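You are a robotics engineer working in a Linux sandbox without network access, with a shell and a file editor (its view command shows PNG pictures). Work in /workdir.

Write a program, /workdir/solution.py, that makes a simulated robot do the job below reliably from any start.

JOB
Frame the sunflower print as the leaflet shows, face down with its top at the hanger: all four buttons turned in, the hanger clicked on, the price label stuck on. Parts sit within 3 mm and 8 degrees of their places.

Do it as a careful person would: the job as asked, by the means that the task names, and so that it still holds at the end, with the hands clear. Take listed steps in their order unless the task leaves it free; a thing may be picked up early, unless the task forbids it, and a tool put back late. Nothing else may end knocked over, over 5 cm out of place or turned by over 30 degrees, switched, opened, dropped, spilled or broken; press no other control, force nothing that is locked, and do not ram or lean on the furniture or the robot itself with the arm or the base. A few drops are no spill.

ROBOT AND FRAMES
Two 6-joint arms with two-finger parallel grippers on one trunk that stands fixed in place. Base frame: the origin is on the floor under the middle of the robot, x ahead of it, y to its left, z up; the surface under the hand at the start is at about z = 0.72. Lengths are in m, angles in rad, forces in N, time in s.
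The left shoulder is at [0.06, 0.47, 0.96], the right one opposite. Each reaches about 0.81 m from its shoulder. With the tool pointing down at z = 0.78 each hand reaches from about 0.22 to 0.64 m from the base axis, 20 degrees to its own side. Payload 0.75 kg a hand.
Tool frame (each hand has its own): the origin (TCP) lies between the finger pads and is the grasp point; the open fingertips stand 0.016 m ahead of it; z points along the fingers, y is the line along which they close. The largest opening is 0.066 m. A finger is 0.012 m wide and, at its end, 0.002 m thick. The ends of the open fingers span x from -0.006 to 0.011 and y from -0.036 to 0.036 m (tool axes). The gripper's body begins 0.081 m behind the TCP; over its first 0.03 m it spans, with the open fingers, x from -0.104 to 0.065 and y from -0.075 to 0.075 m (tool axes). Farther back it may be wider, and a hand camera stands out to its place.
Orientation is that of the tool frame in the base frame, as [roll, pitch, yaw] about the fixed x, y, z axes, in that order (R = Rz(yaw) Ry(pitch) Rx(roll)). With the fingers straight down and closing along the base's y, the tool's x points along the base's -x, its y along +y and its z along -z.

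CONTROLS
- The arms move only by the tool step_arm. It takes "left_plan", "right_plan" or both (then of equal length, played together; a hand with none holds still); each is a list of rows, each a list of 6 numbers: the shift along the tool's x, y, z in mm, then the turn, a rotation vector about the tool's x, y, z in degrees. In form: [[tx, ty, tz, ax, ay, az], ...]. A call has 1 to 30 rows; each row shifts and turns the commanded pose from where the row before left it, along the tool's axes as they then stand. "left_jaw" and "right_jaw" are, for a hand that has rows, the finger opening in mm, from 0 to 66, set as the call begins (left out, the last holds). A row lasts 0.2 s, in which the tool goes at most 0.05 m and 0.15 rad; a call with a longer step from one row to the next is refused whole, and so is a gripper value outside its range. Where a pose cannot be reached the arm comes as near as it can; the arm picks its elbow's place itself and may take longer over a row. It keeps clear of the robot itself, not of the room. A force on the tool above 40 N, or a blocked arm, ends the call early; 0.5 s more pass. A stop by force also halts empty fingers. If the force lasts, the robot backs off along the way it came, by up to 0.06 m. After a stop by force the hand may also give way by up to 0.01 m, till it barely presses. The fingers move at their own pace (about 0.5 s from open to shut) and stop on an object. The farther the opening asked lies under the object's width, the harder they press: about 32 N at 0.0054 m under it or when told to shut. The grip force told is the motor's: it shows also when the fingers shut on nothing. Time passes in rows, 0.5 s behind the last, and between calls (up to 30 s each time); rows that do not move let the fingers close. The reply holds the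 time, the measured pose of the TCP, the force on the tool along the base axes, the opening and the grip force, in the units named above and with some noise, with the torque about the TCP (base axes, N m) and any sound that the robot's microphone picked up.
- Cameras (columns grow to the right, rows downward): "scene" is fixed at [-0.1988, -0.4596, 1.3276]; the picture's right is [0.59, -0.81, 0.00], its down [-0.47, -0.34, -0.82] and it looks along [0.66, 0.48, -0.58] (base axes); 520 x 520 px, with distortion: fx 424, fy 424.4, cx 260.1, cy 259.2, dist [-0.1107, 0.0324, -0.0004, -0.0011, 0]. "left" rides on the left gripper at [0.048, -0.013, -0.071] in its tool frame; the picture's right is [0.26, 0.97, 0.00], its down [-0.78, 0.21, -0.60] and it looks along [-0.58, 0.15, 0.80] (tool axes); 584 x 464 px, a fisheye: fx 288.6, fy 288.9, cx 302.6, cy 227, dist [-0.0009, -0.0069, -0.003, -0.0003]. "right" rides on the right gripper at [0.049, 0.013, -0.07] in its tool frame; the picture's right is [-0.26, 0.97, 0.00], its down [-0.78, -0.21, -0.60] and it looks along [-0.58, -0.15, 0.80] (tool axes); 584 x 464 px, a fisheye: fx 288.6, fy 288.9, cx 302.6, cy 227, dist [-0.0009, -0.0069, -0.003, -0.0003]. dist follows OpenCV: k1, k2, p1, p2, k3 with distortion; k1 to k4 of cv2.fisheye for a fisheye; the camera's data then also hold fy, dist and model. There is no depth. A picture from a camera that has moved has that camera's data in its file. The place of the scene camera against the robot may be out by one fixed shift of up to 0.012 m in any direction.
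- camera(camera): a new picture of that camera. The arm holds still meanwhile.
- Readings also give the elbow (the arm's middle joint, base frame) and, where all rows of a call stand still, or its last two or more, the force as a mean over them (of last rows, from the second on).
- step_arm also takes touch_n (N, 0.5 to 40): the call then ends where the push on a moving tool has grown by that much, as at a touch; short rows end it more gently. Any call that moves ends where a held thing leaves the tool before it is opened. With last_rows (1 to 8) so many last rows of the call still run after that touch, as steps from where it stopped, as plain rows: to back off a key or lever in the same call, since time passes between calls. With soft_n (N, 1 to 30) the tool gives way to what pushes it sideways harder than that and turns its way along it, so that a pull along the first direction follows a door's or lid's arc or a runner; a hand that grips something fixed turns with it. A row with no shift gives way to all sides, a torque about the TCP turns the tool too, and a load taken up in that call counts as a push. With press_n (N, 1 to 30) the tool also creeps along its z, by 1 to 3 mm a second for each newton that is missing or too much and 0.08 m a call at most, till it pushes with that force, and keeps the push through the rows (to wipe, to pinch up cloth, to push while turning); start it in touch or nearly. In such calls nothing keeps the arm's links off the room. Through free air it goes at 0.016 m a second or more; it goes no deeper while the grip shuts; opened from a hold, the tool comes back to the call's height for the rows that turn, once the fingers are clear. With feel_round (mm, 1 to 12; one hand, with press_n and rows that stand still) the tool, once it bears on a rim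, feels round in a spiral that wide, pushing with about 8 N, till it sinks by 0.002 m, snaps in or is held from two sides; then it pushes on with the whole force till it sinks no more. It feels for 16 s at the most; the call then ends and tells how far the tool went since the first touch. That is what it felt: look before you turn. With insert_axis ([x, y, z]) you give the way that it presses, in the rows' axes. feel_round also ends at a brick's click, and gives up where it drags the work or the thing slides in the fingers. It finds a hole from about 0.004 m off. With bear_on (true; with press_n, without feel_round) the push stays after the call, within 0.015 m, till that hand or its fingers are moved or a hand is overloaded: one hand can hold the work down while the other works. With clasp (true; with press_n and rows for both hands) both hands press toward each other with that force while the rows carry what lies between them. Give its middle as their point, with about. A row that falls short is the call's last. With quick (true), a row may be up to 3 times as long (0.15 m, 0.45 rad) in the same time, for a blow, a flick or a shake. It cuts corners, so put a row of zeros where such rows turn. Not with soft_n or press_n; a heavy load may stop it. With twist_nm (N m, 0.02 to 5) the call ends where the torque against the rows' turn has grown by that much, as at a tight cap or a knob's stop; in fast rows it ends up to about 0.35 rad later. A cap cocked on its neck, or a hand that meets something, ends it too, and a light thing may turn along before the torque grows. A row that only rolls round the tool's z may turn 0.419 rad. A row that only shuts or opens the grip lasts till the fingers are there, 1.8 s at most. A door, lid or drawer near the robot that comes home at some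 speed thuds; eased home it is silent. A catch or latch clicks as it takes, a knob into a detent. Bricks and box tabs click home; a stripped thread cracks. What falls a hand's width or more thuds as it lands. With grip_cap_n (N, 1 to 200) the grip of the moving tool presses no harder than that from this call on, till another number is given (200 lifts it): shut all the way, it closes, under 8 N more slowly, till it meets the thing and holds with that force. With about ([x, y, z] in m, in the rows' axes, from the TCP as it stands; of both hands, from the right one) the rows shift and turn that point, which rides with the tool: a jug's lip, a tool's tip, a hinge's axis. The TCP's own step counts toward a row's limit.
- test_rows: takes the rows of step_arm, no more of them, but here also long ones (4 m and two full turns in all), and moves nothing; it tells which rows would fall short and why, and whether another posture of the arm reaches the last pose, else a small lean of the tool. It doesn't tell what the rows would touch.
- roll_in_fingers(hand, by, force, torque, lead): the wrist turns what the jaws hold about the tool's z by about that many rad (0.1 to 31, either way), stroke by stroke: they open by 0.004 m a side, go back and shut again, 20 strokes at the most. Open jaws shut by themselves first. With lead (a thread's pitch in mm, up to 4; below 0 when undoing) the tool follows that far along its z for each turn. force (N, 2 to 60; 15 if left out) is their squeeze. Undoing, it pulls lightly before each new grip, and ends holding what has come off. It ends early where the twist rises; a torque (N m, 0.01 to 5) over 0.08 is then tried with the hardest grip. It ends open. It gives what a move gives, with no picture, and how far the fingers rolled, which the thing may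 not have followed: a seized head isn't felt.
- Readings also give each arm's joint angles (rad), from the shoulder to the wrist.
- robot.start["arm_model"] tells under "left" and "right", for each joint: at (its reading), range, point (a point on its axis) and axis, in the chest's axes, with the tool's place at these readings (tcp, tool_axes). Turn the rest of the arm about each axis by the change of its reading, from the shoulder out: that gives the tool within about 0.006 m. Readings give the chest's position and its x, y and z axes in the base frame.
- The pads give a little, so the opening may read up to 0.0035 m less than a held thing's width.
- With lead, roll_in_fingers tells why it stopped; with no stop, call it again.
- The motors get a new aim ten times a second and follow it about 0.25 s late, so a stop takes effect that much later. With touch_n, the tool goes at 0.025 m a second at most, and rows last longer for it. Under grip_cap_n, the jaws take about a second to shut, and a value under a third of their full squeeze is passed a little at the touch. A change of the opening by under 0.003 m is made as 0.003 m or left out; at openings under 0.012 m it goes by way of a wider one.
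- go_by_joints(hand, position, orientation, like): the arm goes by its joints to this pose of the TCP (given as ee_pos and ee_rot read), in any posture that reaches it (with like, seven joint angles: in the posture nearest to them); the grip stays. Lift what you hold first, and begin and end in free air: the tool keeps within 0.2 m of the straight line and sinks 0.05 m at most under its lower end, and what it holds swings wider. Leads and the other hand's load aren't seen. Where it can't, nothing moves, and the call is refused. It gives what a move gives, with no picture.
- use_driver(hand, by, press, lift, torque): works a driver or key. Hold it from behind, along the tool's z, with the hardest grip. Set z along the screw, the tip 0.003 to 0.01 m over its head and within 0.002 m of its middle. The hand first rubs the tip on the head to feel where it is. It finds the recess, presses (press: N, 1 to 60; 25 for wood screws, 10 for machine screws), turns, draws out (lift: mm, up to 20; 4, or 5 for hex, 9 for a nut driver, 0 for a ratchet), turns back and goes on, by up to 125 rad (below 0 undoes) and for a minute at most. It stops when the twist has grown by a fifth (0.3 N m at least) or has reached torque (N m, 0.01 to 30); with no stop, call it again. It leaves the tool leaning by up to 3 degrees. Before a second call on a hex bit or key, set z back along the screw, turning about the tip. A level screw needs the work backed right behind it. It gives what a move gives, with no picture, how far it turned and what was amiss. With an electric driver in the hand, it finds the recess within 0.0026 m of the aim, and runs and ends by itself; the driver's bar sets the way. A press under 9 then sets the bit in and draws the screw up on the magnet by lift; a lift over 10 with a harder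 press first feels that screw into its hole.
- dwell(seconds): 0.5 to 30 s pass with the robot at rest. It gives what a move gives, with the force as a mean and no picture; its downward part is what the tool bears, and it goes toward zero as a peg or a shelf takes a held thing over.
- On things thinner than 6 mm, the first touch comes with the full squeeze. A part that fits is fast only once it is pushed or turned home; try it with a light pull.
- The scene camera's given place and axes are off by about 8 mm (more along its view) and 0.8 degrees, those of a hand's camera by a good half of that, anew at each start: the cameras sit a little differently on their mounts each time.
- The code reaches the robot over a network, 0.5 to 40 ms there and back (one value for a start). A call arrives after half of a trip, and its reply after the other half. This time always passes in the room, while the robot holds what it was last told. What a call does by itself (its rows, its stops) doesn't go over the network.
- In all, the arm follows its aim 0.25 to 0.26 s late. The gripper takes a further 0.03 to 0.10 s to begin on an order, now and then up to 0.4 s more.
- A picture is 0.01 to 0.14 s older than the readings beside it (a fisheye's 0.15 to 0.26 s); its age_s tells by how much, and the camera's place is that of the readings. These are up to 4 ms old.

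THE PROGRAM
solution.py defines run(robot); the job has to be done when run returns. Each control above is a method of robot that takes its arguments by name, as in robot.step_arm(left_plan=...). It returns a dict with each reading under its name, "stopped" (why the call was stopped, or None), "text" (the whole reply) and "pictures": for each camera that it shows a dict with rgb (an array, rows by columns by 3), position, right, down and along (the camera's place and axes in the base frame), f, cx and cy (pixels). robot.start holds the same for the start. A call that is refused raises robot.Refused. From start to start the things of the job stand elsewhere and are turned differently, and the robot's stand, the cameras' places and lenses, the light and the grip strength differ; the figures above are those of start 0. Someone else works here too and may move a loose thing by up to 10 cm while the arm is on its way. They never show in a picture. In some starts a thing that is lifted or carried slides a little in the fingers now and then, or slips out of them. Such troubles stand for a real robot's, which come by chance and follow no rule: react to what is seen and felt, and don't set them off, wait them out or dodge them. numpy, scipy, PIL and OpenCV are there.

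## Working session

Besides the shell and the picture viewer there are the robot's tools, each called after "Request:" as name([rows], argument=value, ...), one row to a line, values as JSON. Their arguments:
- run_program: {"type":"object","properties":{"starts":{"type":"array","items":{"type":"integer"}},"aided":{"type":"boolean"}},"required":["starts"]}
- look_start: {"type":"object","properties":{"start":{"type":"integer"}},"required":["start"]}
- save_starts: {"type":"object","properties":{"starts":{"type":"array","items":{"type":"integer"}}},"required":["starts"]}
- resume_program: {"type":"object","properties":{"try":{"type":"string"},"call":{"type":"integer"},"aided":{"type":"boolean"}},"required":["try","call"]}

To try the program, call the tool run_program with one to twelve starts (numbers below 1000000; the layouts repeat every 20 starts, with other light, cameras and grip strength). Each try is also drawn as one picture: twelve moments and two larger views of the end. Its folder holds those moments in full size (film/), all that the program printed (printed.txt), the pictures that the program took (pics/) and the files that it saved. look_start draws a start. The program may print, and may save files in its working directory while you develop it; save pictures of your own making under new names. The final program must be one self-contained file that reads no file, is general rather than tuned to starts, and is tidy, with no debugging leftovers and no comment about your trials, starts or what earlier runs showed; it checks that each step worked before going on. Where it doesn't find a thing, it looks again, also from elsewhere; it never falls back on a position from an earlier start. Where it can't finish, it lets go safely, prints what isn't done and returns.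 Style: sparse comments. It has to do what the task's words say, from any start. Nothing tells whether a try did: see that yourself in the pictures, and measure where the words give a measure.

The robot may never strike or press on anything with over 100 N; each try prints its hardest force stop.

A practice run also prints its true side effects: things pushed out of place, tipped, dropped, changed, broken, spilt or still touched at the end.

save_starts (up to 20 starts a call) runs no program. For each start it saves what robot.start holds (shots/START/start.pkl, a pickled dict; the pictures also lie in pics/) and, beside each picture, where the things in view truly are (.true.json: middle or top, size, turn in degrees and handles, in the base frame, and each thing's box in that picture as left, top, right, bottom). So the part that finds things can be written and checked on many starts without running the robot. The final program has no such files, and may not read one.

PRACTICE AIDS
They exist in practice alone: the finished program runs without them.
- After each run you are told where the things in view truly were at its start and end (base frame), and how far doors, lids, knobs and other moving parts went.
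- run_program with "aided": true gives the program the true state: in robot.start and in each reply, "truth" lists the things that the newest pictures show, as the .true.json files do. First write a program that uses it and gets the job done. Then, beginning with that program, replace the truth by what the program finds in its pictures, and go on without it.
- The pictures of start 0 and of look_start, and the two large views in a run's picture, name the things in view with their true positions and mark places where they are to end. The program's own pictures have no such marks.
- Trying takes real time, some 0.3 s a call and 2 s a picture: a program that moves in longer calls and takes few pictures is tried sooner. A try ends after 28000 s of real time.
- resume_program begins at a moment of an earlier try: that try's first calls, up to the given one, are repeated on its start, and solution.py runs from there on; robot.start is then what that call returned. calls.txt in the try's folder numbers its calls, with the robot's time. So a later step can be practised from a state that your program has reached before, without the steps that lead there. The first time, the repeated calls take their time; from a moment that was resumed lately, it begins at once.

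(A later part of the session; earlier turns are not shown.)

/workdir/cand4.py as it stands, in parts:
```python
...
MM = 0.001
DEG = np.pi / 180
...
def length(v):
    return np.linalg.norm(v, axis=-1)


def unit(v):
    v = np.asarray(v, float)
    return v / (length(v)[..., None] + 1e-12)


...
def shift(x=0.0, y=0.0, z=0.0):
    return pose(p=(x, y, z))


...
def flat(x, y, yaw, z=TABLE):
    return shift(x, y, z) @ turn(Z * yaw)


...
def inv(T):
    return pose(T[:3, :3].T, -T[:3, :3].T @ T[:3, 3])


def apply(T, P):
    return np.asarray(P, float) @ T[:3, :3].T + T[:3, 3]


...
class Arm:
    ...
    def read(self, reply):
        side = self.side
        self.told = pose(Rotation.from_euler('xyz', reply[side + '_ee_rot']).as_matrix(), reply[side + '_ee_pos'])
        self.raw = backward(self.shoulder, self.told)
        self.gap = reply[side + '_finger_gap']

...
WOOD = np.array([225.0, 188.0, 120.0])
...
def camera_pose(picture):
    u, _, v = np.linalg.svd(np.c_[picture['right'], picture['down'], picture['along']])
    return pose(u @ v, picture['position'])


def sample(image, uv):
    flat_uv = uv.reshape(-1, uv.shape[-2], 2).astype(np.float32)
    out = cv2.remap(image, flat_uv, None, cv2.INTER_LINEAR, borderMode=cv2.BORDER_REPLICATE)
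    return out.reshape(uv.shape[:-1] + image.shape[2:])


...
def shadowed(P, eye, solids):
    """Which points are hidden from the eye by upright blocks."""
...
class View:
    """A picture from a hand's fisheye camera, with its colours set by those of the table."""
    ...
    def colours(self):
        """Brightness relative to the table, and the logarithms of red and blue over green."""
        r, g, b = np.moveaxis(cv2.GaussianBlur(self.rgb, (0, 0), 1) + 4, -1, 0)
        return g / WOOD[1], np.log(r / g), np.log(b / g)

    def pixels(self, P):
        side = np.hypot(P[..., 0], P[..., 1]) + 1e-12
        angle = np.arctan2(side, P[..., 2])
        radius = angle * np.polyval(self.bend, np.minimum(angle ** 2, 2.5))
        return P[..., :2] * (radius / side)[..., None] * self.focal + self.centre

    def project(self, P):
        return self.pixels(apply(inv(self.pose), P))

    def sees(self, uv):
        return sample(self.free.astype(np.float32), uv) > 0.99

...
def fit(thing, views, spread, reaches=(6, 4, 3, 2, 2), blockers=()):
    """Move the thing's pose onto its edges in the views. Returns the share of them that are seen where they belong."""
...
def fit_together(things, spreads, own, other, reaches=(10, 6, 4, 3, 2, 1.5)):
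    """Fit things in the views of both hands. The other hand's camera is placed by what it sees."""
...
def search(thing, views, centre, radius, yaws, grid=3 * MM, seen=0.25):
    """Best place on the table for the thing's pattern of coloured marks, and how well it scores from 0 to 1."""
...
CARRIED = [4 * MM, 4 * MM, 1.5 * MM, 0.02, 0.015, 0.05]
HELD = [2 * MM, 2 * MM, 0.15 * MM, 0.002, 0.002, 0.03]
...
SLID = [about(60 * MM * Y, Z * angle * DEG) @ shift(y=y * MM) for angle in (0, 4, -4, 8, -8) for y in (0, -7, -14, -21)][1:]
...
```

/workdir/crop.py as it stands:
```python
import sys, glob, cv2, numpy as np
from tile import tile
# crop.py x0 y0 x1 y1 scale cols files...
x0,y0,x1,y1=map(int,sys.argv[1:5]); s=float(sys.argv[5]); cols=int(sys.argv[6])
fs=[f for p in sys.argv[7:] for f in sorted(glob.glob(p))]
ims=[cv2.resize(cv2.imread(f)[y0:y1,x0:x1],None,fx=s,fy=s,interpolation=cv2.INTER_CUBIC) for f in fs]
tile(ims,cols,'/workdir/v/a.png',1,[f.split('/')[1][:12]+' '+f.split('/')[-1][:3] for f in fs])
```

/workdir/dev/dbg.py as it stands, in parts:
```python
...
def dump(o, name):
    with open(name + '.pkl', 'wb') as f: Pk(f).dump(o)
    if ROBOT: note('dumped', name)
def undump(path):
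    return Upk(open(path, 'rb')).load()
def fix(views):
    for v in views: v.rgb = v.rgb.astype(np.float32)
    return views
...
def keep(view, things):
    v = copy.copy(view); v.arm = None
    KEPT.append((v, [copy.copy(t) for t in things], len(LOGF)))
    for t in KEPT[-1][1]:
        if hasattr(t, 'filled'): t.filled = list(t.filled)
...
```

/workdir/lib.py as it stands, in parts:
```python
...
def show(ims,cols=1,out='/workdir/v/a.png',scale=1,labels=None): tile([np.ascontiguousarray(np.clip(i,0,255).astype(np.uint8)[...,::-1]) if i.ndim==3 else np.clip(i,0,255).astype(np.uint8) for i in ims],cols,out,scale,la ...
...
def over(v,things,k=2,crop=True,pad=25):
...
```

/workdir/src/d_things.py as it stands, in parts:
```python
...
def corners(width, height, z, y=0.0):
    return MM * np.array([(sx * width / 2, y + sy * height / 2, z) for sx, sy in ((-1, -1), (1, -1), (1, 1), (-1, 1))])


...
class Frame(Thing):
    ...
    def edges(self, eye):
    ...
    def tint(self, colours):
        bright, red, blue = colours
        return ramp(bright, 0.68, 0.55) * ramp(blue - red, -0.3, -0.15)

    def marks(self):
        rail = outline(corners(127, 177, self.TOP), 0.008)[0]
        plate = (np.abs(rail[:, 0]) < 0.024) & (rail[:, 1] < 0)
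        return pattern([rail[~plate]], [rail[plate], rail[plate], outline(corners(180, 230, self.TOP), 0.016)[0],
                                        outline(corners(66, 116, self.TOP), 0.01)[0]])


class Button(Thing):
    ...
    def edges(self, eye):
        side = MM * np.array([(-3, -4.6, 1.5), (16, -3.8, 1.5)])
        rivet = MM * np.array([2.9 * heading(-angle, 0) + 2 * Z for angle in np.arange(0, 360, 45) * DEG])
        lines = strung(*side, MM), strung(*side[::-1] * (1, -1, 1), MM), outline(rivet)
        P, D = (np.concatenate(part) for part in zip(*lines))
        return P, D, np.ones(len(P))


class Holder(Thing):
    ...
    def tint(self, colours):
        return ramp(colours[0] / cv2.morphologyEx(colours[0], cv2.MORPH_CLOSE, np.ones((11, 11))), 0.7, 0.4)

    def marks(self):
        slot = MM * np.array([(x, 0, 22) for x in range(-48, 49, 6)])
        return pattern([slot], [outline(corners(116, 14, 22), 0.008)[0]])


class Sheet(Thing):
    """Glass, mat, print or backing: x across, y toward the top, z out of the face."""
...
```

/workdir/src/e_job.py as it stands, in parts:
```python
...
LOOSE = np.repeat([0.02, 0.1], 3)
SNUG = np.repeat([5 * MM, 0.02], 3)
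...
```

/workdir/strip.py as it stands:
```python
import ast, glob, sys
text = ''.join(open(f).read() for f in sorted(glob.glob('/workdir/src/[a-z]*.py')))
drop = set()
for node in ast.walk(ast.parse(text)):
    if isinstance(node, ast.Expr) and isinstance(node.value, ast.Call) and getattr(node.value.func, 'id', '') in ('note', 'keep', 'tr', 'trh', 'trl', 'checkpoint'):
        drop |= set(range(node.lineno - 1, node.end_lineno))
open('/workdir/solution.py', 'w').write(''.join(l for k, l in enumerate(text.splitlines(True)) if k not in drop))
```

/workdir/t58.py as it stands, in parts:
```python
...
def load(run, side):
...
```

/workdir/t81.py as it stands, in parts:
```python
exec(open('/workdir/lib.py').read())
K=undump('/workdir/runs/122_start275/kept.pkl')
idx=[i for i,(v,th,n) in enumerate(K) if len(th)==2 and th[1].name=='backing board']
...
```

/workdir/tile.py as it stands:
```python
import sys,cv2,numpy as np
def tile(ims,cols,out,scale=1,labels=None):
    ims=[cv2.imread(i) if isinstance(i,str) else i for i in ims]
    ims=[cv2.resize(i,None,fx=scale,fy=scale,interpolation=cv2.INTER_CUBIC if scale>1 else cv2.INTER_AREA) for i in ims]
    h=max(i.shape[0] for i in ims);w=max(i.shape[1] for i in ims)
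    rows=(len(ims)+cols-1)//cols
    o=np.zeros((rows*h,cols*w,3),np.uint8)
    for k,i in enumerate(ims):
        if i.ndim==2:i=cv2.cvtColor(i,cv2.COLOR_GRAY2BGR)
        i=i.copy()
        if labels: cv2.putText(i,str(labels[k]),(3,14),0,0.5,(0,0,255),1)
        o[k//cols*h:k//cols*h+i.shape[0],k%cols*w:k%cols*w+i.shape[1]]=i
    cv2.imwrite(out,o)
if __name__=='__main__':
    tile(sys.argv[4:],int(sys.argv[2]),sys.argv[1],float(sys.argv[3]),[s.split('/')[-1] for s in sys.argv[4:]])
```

View /workdir/v/b.png

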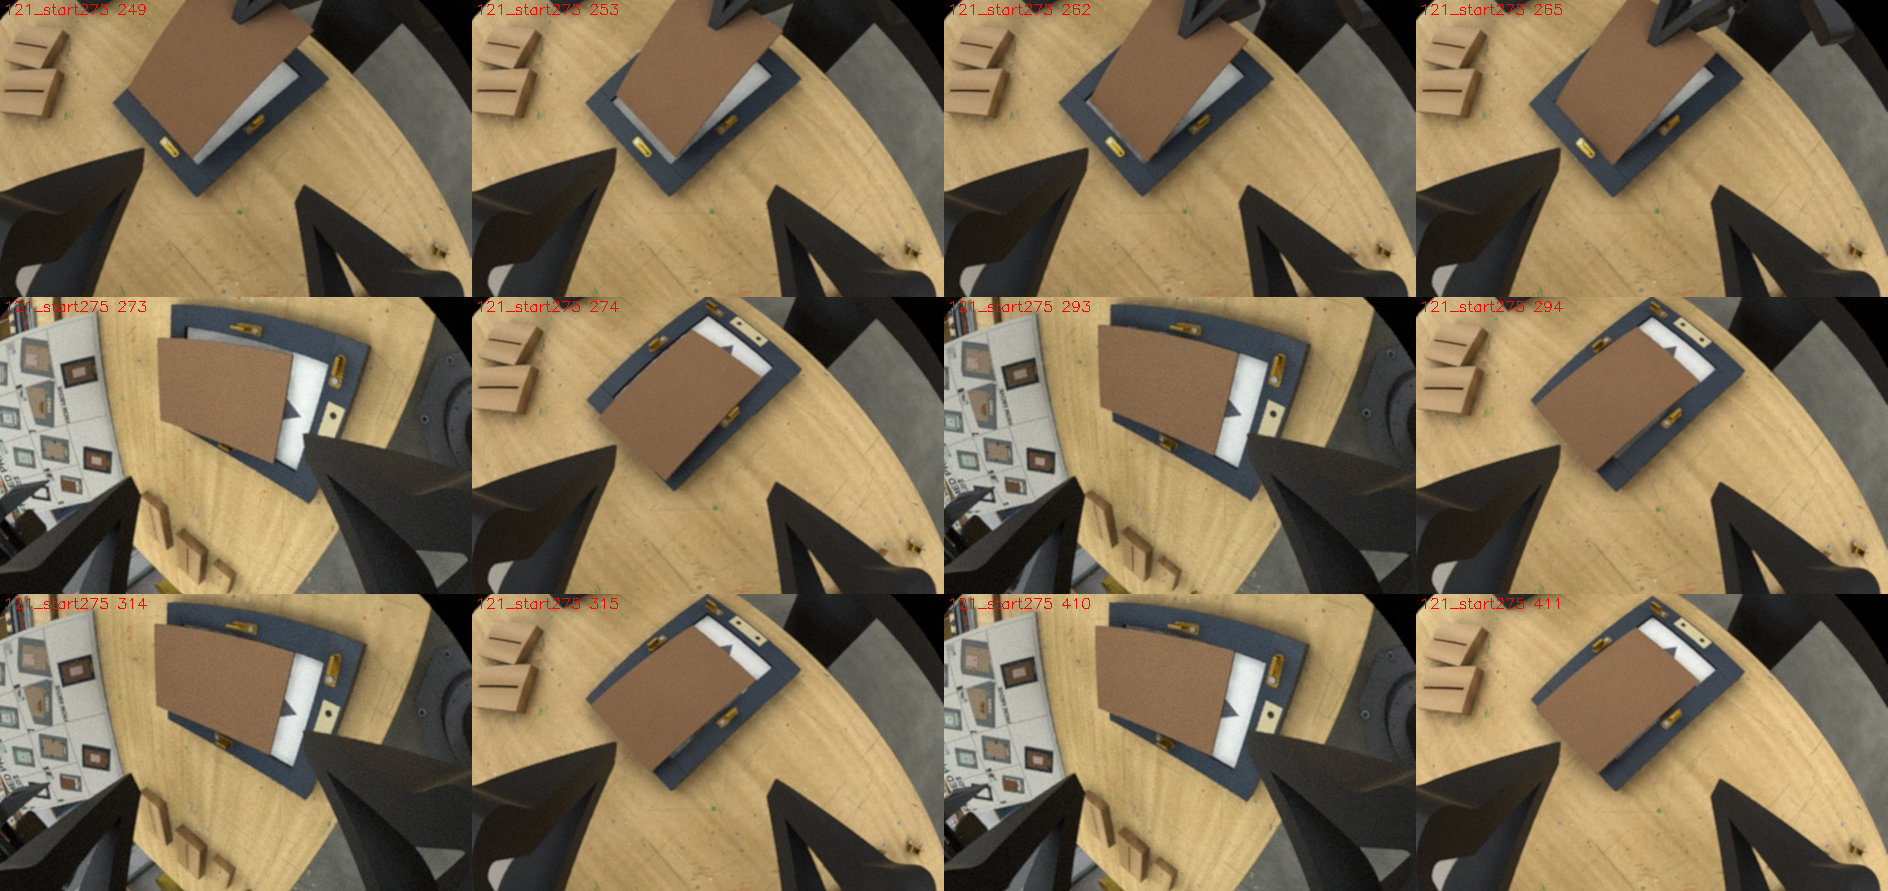

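View /workdir/v/a.png

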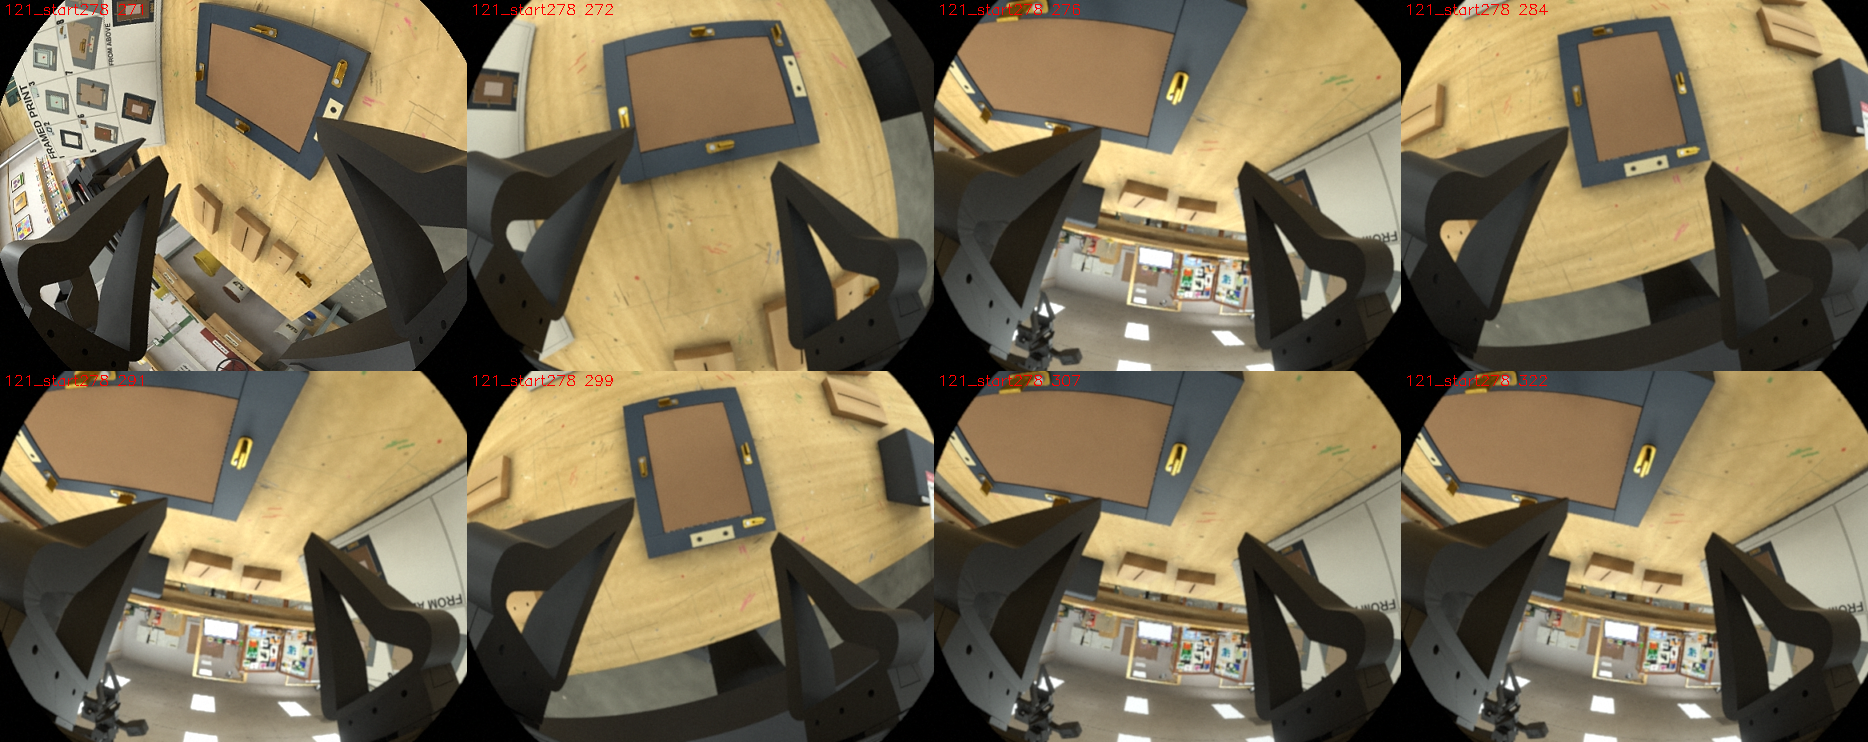

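```bash
cd /workdir && ls -d runs/*/kept.pkl | sed 's/runs\///; s/\/kept.pkl//' | awk -F_ '$1>=80' | tr '\n' ' '; cat > t82.py <<'E'
exec(open('/workdir/lib.py').read())
import json
note=lambda *a:print(*a)
def view(f,ref=None):
    j=json.load(open(f[:-3]+'json')); v=View.__new__(View)
    v.focal=np.array([j['f'],j.get('fy',j['f'])]); v.centre=np.array([j['cx'],j['cy']]); v.bend=np.r_[j['dist'][3::-1],1.0]
    v.rgb=cv2.imread(f)[...,::-1].astype(np.float32); v.pose=camera_pose(j)
    m=np.zeros(v.rgb.shape[:2],np.uint8); cv2.circle(m,(292,232),285,1,-1); v.free=(m>0)&(cv2.GaussianBlur(v.rgb.mean(2),(0,0),3)>0)
    px=v.rgb[v.free]+1; w=px[(px[:,2]<0.7*px[:,0])&(px[:,1]>120)&(px[:,1]>0.76*px[:,0])]
    v.rgb*=np.float32(WOOD/np.median(w,0)); return v
if __name__=='__main__':
  ims=[]
  for n in ('276_left','291_left','284_left'):
    v=view('/workdir/runs/121_start278/pics/%s.png'%n); fr=Frame(); fr.filled=[Sheet('',t,0,0) for t in (2,2,2,3)]
    fr.pose=flat(0.44,0.003,-95*DEG)
    sc,T=search(fr,[v],fr.centre,0.03,np.arange(-115,-74,4)*DEG,3*MM,0.1); fr.pose=T
    sh=fit(fr,[v],LOOSE,(20,12,8,5,3,2,1.5)); print(n,sc,sh,T[:3,3],fr.centre)
    uv=v.project(apply(fr.pose,fr.marks()[0][fr.marks()[1]>0])); uv=uv[v.sees(uv)]
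    print([np.percentile(sample(c,uv),[5,50,95]).round(2) for c in v.colours()])
    ims+=[over(v,[fr],1,crop=False),np.dstack([fr.tint(v.colours())*255]*3)]
  show(ims,4,scale=0.8)
E
python t82.py; cp v/a.png v/b.png; P=runs/121_start275/pics; python crop.py 170 20 430 230 2.4 3 $P/253_left.png $P/262_left.png $P/265_left.png
```

```text
080_start196 081_start196 082_start196 083_start196 084_start196 085_start196 086_start196 087_start196 088_start196 089_start196 090_start200 090_start201 090_start202 090_start203 090_start204 090_start205 090_start206 090_start207 090_start208 090_start209 091_start205 091_start207 092_start200 092_start201 092_start202 092_start203 092_start204 092_start206 092_start208 092_start209 092_start210 092_start211 093_start209 094_start209 095_start209 096_start209 097_start209 098_start209 099_start209 102_start209 105_start243 110_start243 114_start243 116_start260 117_start260 118_start260 119_start260 122_start274 122_start275 122_start278 276_left 0.4265940557147865 0.6843657817109144 [ 0.446 -0.009  0.72 ] [ 0.4416 -0.0145  0.7221]
[array([0.39, 0.65, 1.06]), array([-0.11, -0.06,  0.27]), array([-0.75,  0.02,  0.06])]
291_left 0.4291366815048572 0.6863905325443787 [ 0.434 -0.015  0.72 ] [ 0.4415 -0.0154  0.7239]
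[array([0.41, 0.66, 1.15]), array([-0.1 , -0.06,  0.22]), array([-0.77,  0.02,  0.07])]
284_left 0.8645319982115285 0.9285714285714286 [ 0.422 -0.021  0.72 ] [ 0.4275 -0.0148  0.7158]
[array([0.39, 0.44, 0.81]), array([-0.13, -0.1 ,  0.26]), array([-0.93,  0.05,  0.07])]
```

View /workdir/v/b.png

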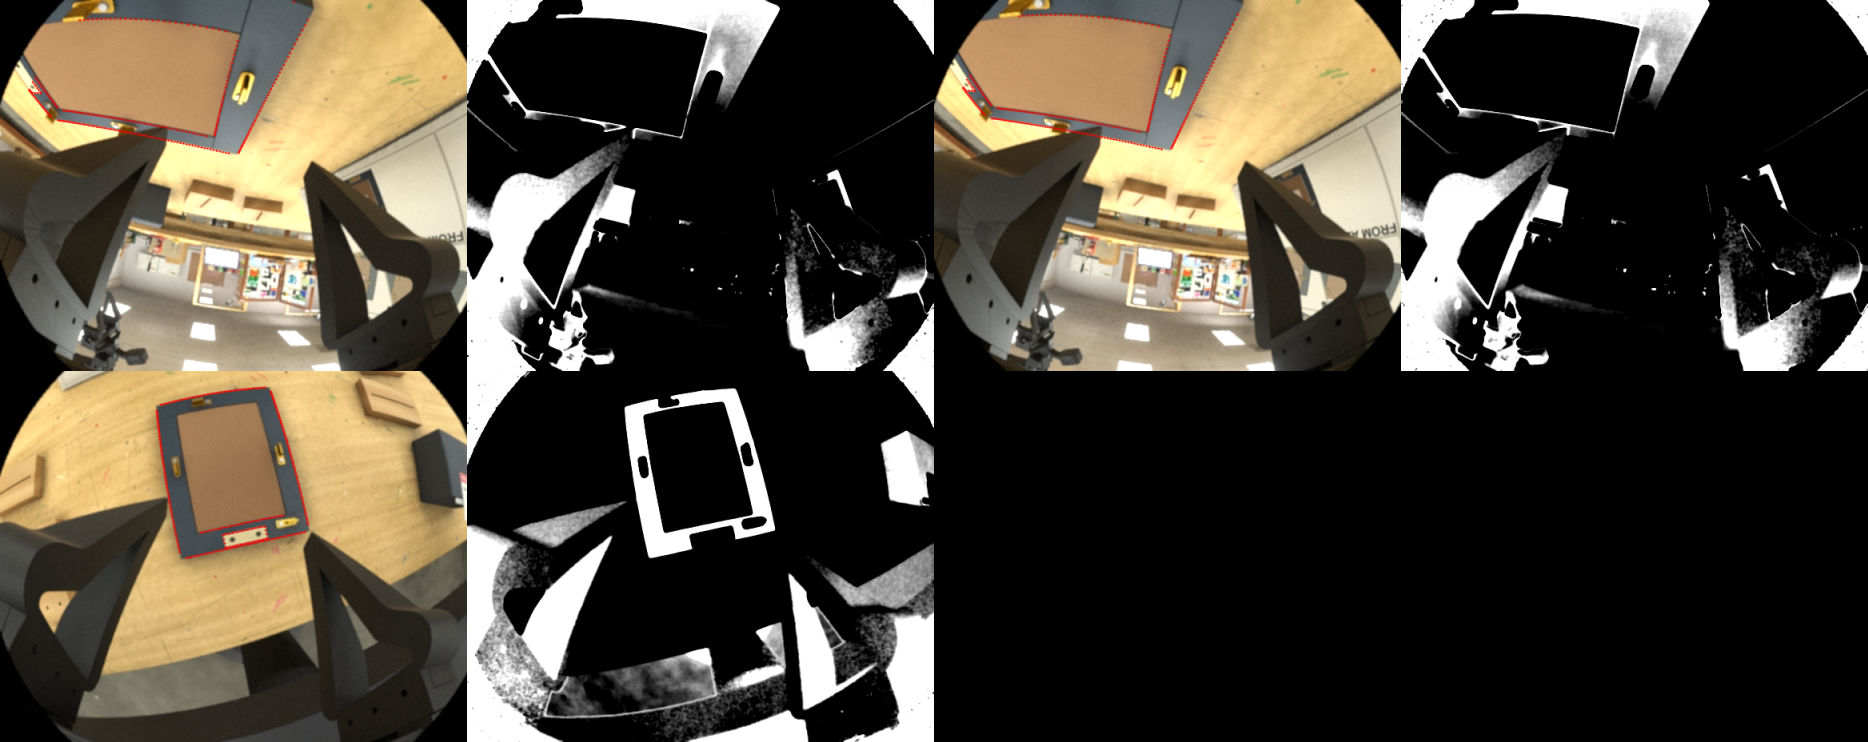

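View /workdir/v/a.png

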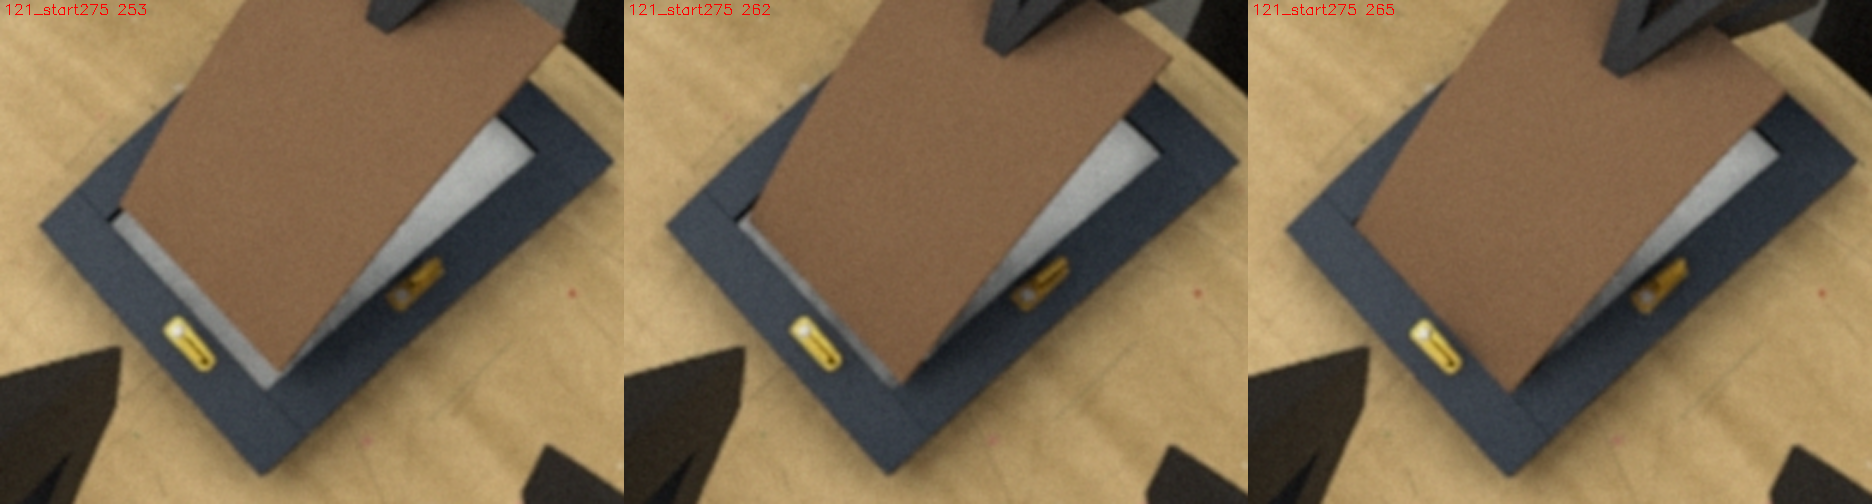

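```bash
cd /workdir && nproc && cat > t83.py <<'E'
exec(open('/workdir/lib.py').read())
import re
note=lambda *a:None
# gather watch pairs with truth
out=[]
for d in sorted(glob.glob('/workdir/runs/*_start*/kept.pkl')):
    r=d.split('/')[-2]
    if r[:3] not in ('090','092','105','116','122'): continue
    try: K=undump(d)
    except Exception as e: print(r,e); continue
    N=[l for l in open(d[:-8]+'notes.txt') if not re.search(r'\]\s+(moved|STOPPED|SHORT|SOUND)',l)]
    for i in range(len(K)-1):
        (v,th,n),(v2,th2,n2)=K[i],K[i+1]
        if n==n2 and len(th)==2 and isinstance(th[1],Sheet) and len(th2)==2:
            ctx=N[n-2:n+1]; kind='watch' if 'watch' in ctx[0] else 'inspect' if 'inspect' in ctx[1] else '?'
            t=ctx[1] if kind=='watch' else ctx[2]
            m=re.search(r'true in frame .*?\[([^\]]*)\]',t)
            out.append((r,kind,v,v2,th,np.array(m.group(1).split(),float) if m else None))
    print(r,len(out))
dump(out,'/workdir/v/pairs')
import collections; print(collections.Counter((o[1],o[4][1].name,o[5] is not None) for o in out))
E
python t83.py | tail -3; ls -la v/pairs.pkl
```

```text
2
122_start275 353
122_start278 378
Counter({('watch', 'glass pane', True): 100, ('watch', 'backing board', True): 78, ('watch', 'sunflower print', True): 63, ('watch', 'window mat', True): 60, ('inspect', 'glass pane', True): 27, ('inspect', 'sunflower print', True): 21, ('inspect', 'window mat', True): 15, ('inspect', 'backing board', True): 14})
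-rw-r--r-- 1 agent agent 822559107 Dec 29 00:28 v/pairs.pkl
```

```bash
cd /workdir && cat > t84.py <<'E'
exec(open('/workdir/lib.py').read())
import sys,collections
note=lambda *a:None
PA=undump('/workdir/v/pairs.pkl')
print(collections.Counter(p[0] for p in PA))
S={}
for r,kind,own,other,(frame,sheet),true in PA:
    err=length(apply(inv(frame.pose),sheet.centre)/MM-true)
    if err>4: print('off',r,kind,sheet.name,err.round(1)); continue
    for v in (own,other):
        rgb=cv2.GaussianBlur(v.rgb.astype(np.float32),(0,0),0.8)
        T=inv(v.pose)@sheet.pose; eye=inv(T)[:3,3]; P,D,sign=sheet.edges(eye)
        if len(P)<6: continue
        C=apply(T,P); uv=v.pixels(C); keep=v.sees(uv)&~shadowed(P,eye,sheet.solids)
        along=unit(v.pixels(C+D@T[:3,:3].T*MM)-uv); ac=along[:,::-1]*(1,-1)*sign[:,None]
        if keep.sum()<6: continue
        a,b=sample(rgb,(uv+2.5*ac)[keep]),sample(rgb,(uv-2.5*ac)[keep])
        S.setdefault((sheet.name,kind),[]).append(np.c_[a,b,P[keep,:2]/MM])
S={k:np.concatenate(v) for k,v in S.items()}
pickle.dump(S,open('/workdir/v/edgecol.pkl','wb'))
from scipy.cluster.vq import kmeans2
for k in S:
    if 'backing' not in k[0]: continue
    c,l=kmeans2(S[k][:,:6].astype(float),9,seed=1,minit='++')
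    print(k)
    for i in np.argsort(-np.bincount(l)): print('  ',(l==i).sum(),c[i].round().astype(int),'far share %.2f'%(S[k][l==i,7]<-75).mean(),[round(float((c[i,:3]-c[i,3:])@w)) for w in ((0.6,-1,0),(0.75,-1,0),(0.8,-1,0),(0.9,-1,0),(0.8,-0.1,-0.7))])
E
python t84.py
```

```text
Counter({'092_start201': 26, '092_start210': 26, '122_start275': 25, '122_start278': 25, '092_start204': 23, '122_start274': 21, '092_start200': 20, '092_start202': 20, '092_start203': 20, '092_start206': 20, '092_start208': 20, '092_start209': 20, '092_start211': 20, '105_start243': 20, '116_start260': 20, '090_start203': 6, '090_start207': 6, '090_start200': 5, '090_start201': 5, '090_start202': 5, '090_start204': 5, '090_start205': 5, '090_start206': 5, '090_start208': 5, '090_start209': 5})
off 092_start201 watch window mat 5.6
off 092_start208 watch glass pane 11.5
off 092_start208 watch glass pane 11.3
off 092_start211 watch backing board 6.6
off 122_start275 watch backing board 15.3
off 122_start275 watch backing board 14.9
off 122_start275 watch backing board 21.9
off 122_start275 watch backing board 21.9
off 122_start275 watch backing board 39.6
off 122_start275 watch backing board 39.4
off 122_start275 watch backing board 59.1
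off 122_start275 watch backing board 58.8
off 122_start275 watch backing board 76.8
off 122_start275 watch backing board 76.3
off 122_start278 watch window mat 4.2
('backing board', 'watch')
   1827 [154 117  81  92  92  87] far share 0.33 [12, 21, 24, 30, 51]
   1263 [151 115  78 130 126 111] far share 0.38 [24, 27, 28, 30, 41]
   1108 [159 120  79 211 176 113] far share 0.01 [25, 17, 14, 9, -13]
   1075 [153 116  80 163 161 146] far share 0.51 [38, 36, 36, 35, 42]
   1068 [167 126  83 232 195 127] far share 0.01 [29, 20, 16, 10, -14]
   1027 [157 120  83 207 203 184] far share 0.02 [53, 45, 43, 38, 39]
   716 [145 109  73 191 159 100] far share 0.07 [22, 15, 12, 8, -13]
   640 [149 113  78  53  54  53] far share 0.08 [-1, 13, 18, 28, 54]
   604 [125  97  70  77  79  76] far share 0.80 [10, 17, 20, 25, 40]
('backing board', 'inspect')
   1000 [158 121  84  68  73  76] far share 0.11 [6, 20, 24, 33, 62]
   629 [155 119  82  62  67  69] far share 0.15 [4, 18, 23, 32, 61]
   596 [164 126  87  72  77  80] far share 0.07 [7, 21, 25, 34, 64]
   499 [149 114  79  68  72  74] far share 0.15 [7, 19, 23, 31, 57]
   492 [150 114  78  59  62  63] far share 0.20 [3, 17, 21, 30, 57]
   472 [153 117  81  77  80  81] far share 0.25 [9, 20, 24, 32, 57]
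   453 [161 123  85  86  90  90] far share 0.43 [12, 23, 26, 34, 60]
   275 [145 110  76  52  53  52] far share 0.39 [-1, 13, 17, 27, 52]
   181 [139 106  73  71  71  68] far share 0.57 [7, 17, 20, 27, 48]
```

```bash
cd /workdir && cat > t85.py <<'E'
exec(open('/workdir/lib.py').read())
import sys,collections
note=lambda *a:None
name=sys.argv[1]; cands=eval(sys.argv[2])
PA=[p for p in undump('/workdir/v/pairs.pkl') if name in p[4][1].name and p[1]=='watch']
res={c:[] for c in cands}
for r,kind,own,other,(frame,sheet),true in PA:
    fix([own,other]); F0,E0,P0=frame.pose,other.pose,sheet.pose
    d=apply(inv(P0)@F0,true*MM)
    if length(d)>4*MM: P0=P0@shift(d[0],d[1],0)
    if length(d)>30*MM: continue
    high=true[2]>75
    for c in cands:
        sheet.contrast=c; fits=[]
        for slip in (np.eye(4),*[shift(y=y*MM) for y in (-7,-14,-21,7,14)],SLID[3],SLID[7],SLID[13],SLID[17]):
            frame.pose,other.pose,sheet.pose=F0,E0,P0@slip
            s=fit_together([frame,sheet],[SNUG,CARRIED if high else HELD],own,other); fits.append((sum(s),s[1],sheet.pose))
        cs=corners(102,152,0)
        wrong=[f[0] for f in fits[1:] if length(apply(f[2],cs)-apply(fits[0][2],cs)).max()>4*MM]
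        e=apply(inv(F0),fits[0][2][:3,3])/MM-true
        res[c].append((fits[0][1],fits[0][0]-max(wrong+[1]),*e))
    own.rgb=other.rgb=None
for c in cands:
    a=np.array(res[c]); print(name,c,len(a),'share',np.percentile(a[:,0],[0,10,50]).round(2),'margin',np.sort(a[:,1])[[0,1,2,5,10]].round(2),np.median(a[:,1]).round(2),'err',a[:,2:].mean(0).round(2),a[:,2:].std(0).round(2))
E
export OMP_NUM_THREADS=1 OPENBLAS_NUM_THREADS=1; (time python t85.py backing "[(0.6,-1,0),(0.7,-1,0),(0.76,-1,0),(0.82,-1,0),(0.9,-1,0),(0.7,-1,0.15),(0.85,-1,-0.15)]") > v/o1.txt 2>&1 &
(python t85.py glass "[(-1,1,0)]"; python t85.py mat "[(-0.3,0,1)]"; python t85.py print "[(-0.5,0,1)]") > v/o2.txt 2>&1; wait; cat v/o1.txt v/o2.txt
```

```text
backing (0.6, -1, 0) 72 share [0.48 0.63 0.8 ] margin [-0.12 -0.07 -0.06 -0.01  0.03] 0.23 err [-0.38  0.1   0.91] [0.73 1.   1.02]
backing (0.7, -1, 0) 72 share [0.57 0.76 0.88] margin [-0.02  0.01  0.03  0.07  0.12] 0.23 err [-0.31  0.13  0.81] [0.76 0.96 1.09]
backing (0.76, -1, 0) 72 share [0.56 0.82 0.91] margin [-0.03  0.07  0.07  0.09  0.14] 0.23 err [-0.22  0.1   0.8 ] [0.79 0.95 1.1 ]
backing (0.82, -1, 0) 72 share [0.56 0.86 0.94] margin [0.04 0.05 0.06 0.09 0.15] 0.24 err [-0.14  0.09  0.76] [0.79 0.96 1.15]
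backing (0.9, -1, 0) 72 share [0.61 0.86 0.93] margin [-0.01  0.01  0.01  0.08  0.11] 0.24 err [-0.03 -0.01  0.8 ] [0.82 0.98 1.15]
backing (0.7, -1, 0.15) 72 share [0.56 0.82 0.91] margin [0.01 0.04 0.08 0.09 0.15] 0.23 err [-0.23  0.1   0.81] [0.8  0.94 1.11]
backing (0.85, -1, -0.15) 72 share [0.59 0.84 0.93] margin [0.01 0.05 0.05 0.08 0.11] 0.23 err [-0.2   0.08  0.78] [0.76 0.97 1.1 ]

real	8m41.172s
user	8m25.857s
sys	0m0.585s
glass (-1, 1, 0) 100 share [0.63 0.79 0.93] margin [-0.02 -0.    0.02  0.04  0.07] 0.2 err [-0.21 -0.13  0.1 ] [0.59 0.77 0.76]
mat (-0.3, 0, 1) 60 share [0.7  0.75 0.84] margin [-0.05 -0.03 -0.02 -0.01 -0.  ] 0.15 err [-0.15  0.8   0.96] [0.56 0.77 0.55]
print (-0.5, 0, 1) 63 share [0.99 1.   1.  ] margin [0.14 0.15 0.16 0.18 0.19] 0.26 err [-0.32 -0.55  0.39] [0.67 0.59 0.55]
```

```bash
cd /workdir && ls && wc -l src/* && cat build.sh
```

```text
__pycache__
build.sh
cand1.py
cand2.py
cand3.py
cand4.py
crop.py
dev
devlib.py
ed.py
err13.pkl
fake.py
from.sh
kept.py
kl.py
lib.py
lint.py
meas.py
meas2.py
n.sh
notes.sh
pics
runs
shots
sim.py
solution.py
src
src_v1
src_v2
src_v3
src_v4
src_v5
src_v6
src_v7
src_v8
start0
strip.py
sum.py
t1.py
t10.py
t11.py
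t12.py
t13.py
t14.py
t15.py
t16.py
t17.py
t18.py
t19.py
t2.py
t20.py
t21.py
t22.py
t23.py
t24.py
t25.py
t26.py
t27.py
t28.py
t29.py
t3.py
t30.py
t31.py
t32.py
t33.py
t34.py
t35.py
t36.py
t37.py
t38.py
t39.py
t4.py
t40.py
t41.py
t42.py
t43.py
t44.py
t45.py
t46.py
t47.py
t48.py
t49.py
t5.py
t50.py
t51.py
t52.py
t53.py
t54.py
t55.py
t56.py
t57.py
t58.py
t59.py
t6.py
t60.py
t61.py
t62.py
t63.py
t64.py
t65.py
t66.py
t67.py
t68.py
t69.py
t7.py
t70.py
t71.py
t72.py
t73.py
t74.py
t75.py
t76.py
t77.py
t78.py
t79.py
t8.py
t80.py
t81.py
t82.py
t83.py
t84.py
t85.py
t9.py
tile.py
truth.py
v
  130 src/a_geom.py
  341 src/b_arm.py
  269 src/c_vision.py
  289 src/d_things.py
  269 src/e_job.py
  307 src/f_sheets.py
   93 src/g_buttons.py
  202 src/h_hanger.py
  212 src/i_label.py
   87 src/z_run.py
 2199 total
#!/bin/bash
# build.sh [experiment]
cd /workdir
if [ -n "$1" ]; then cat src/[a-z]*.py dev/dbg.py dev/$1.py > solution.py; else python strip.py; fi
python -m py_compile solution.py
```

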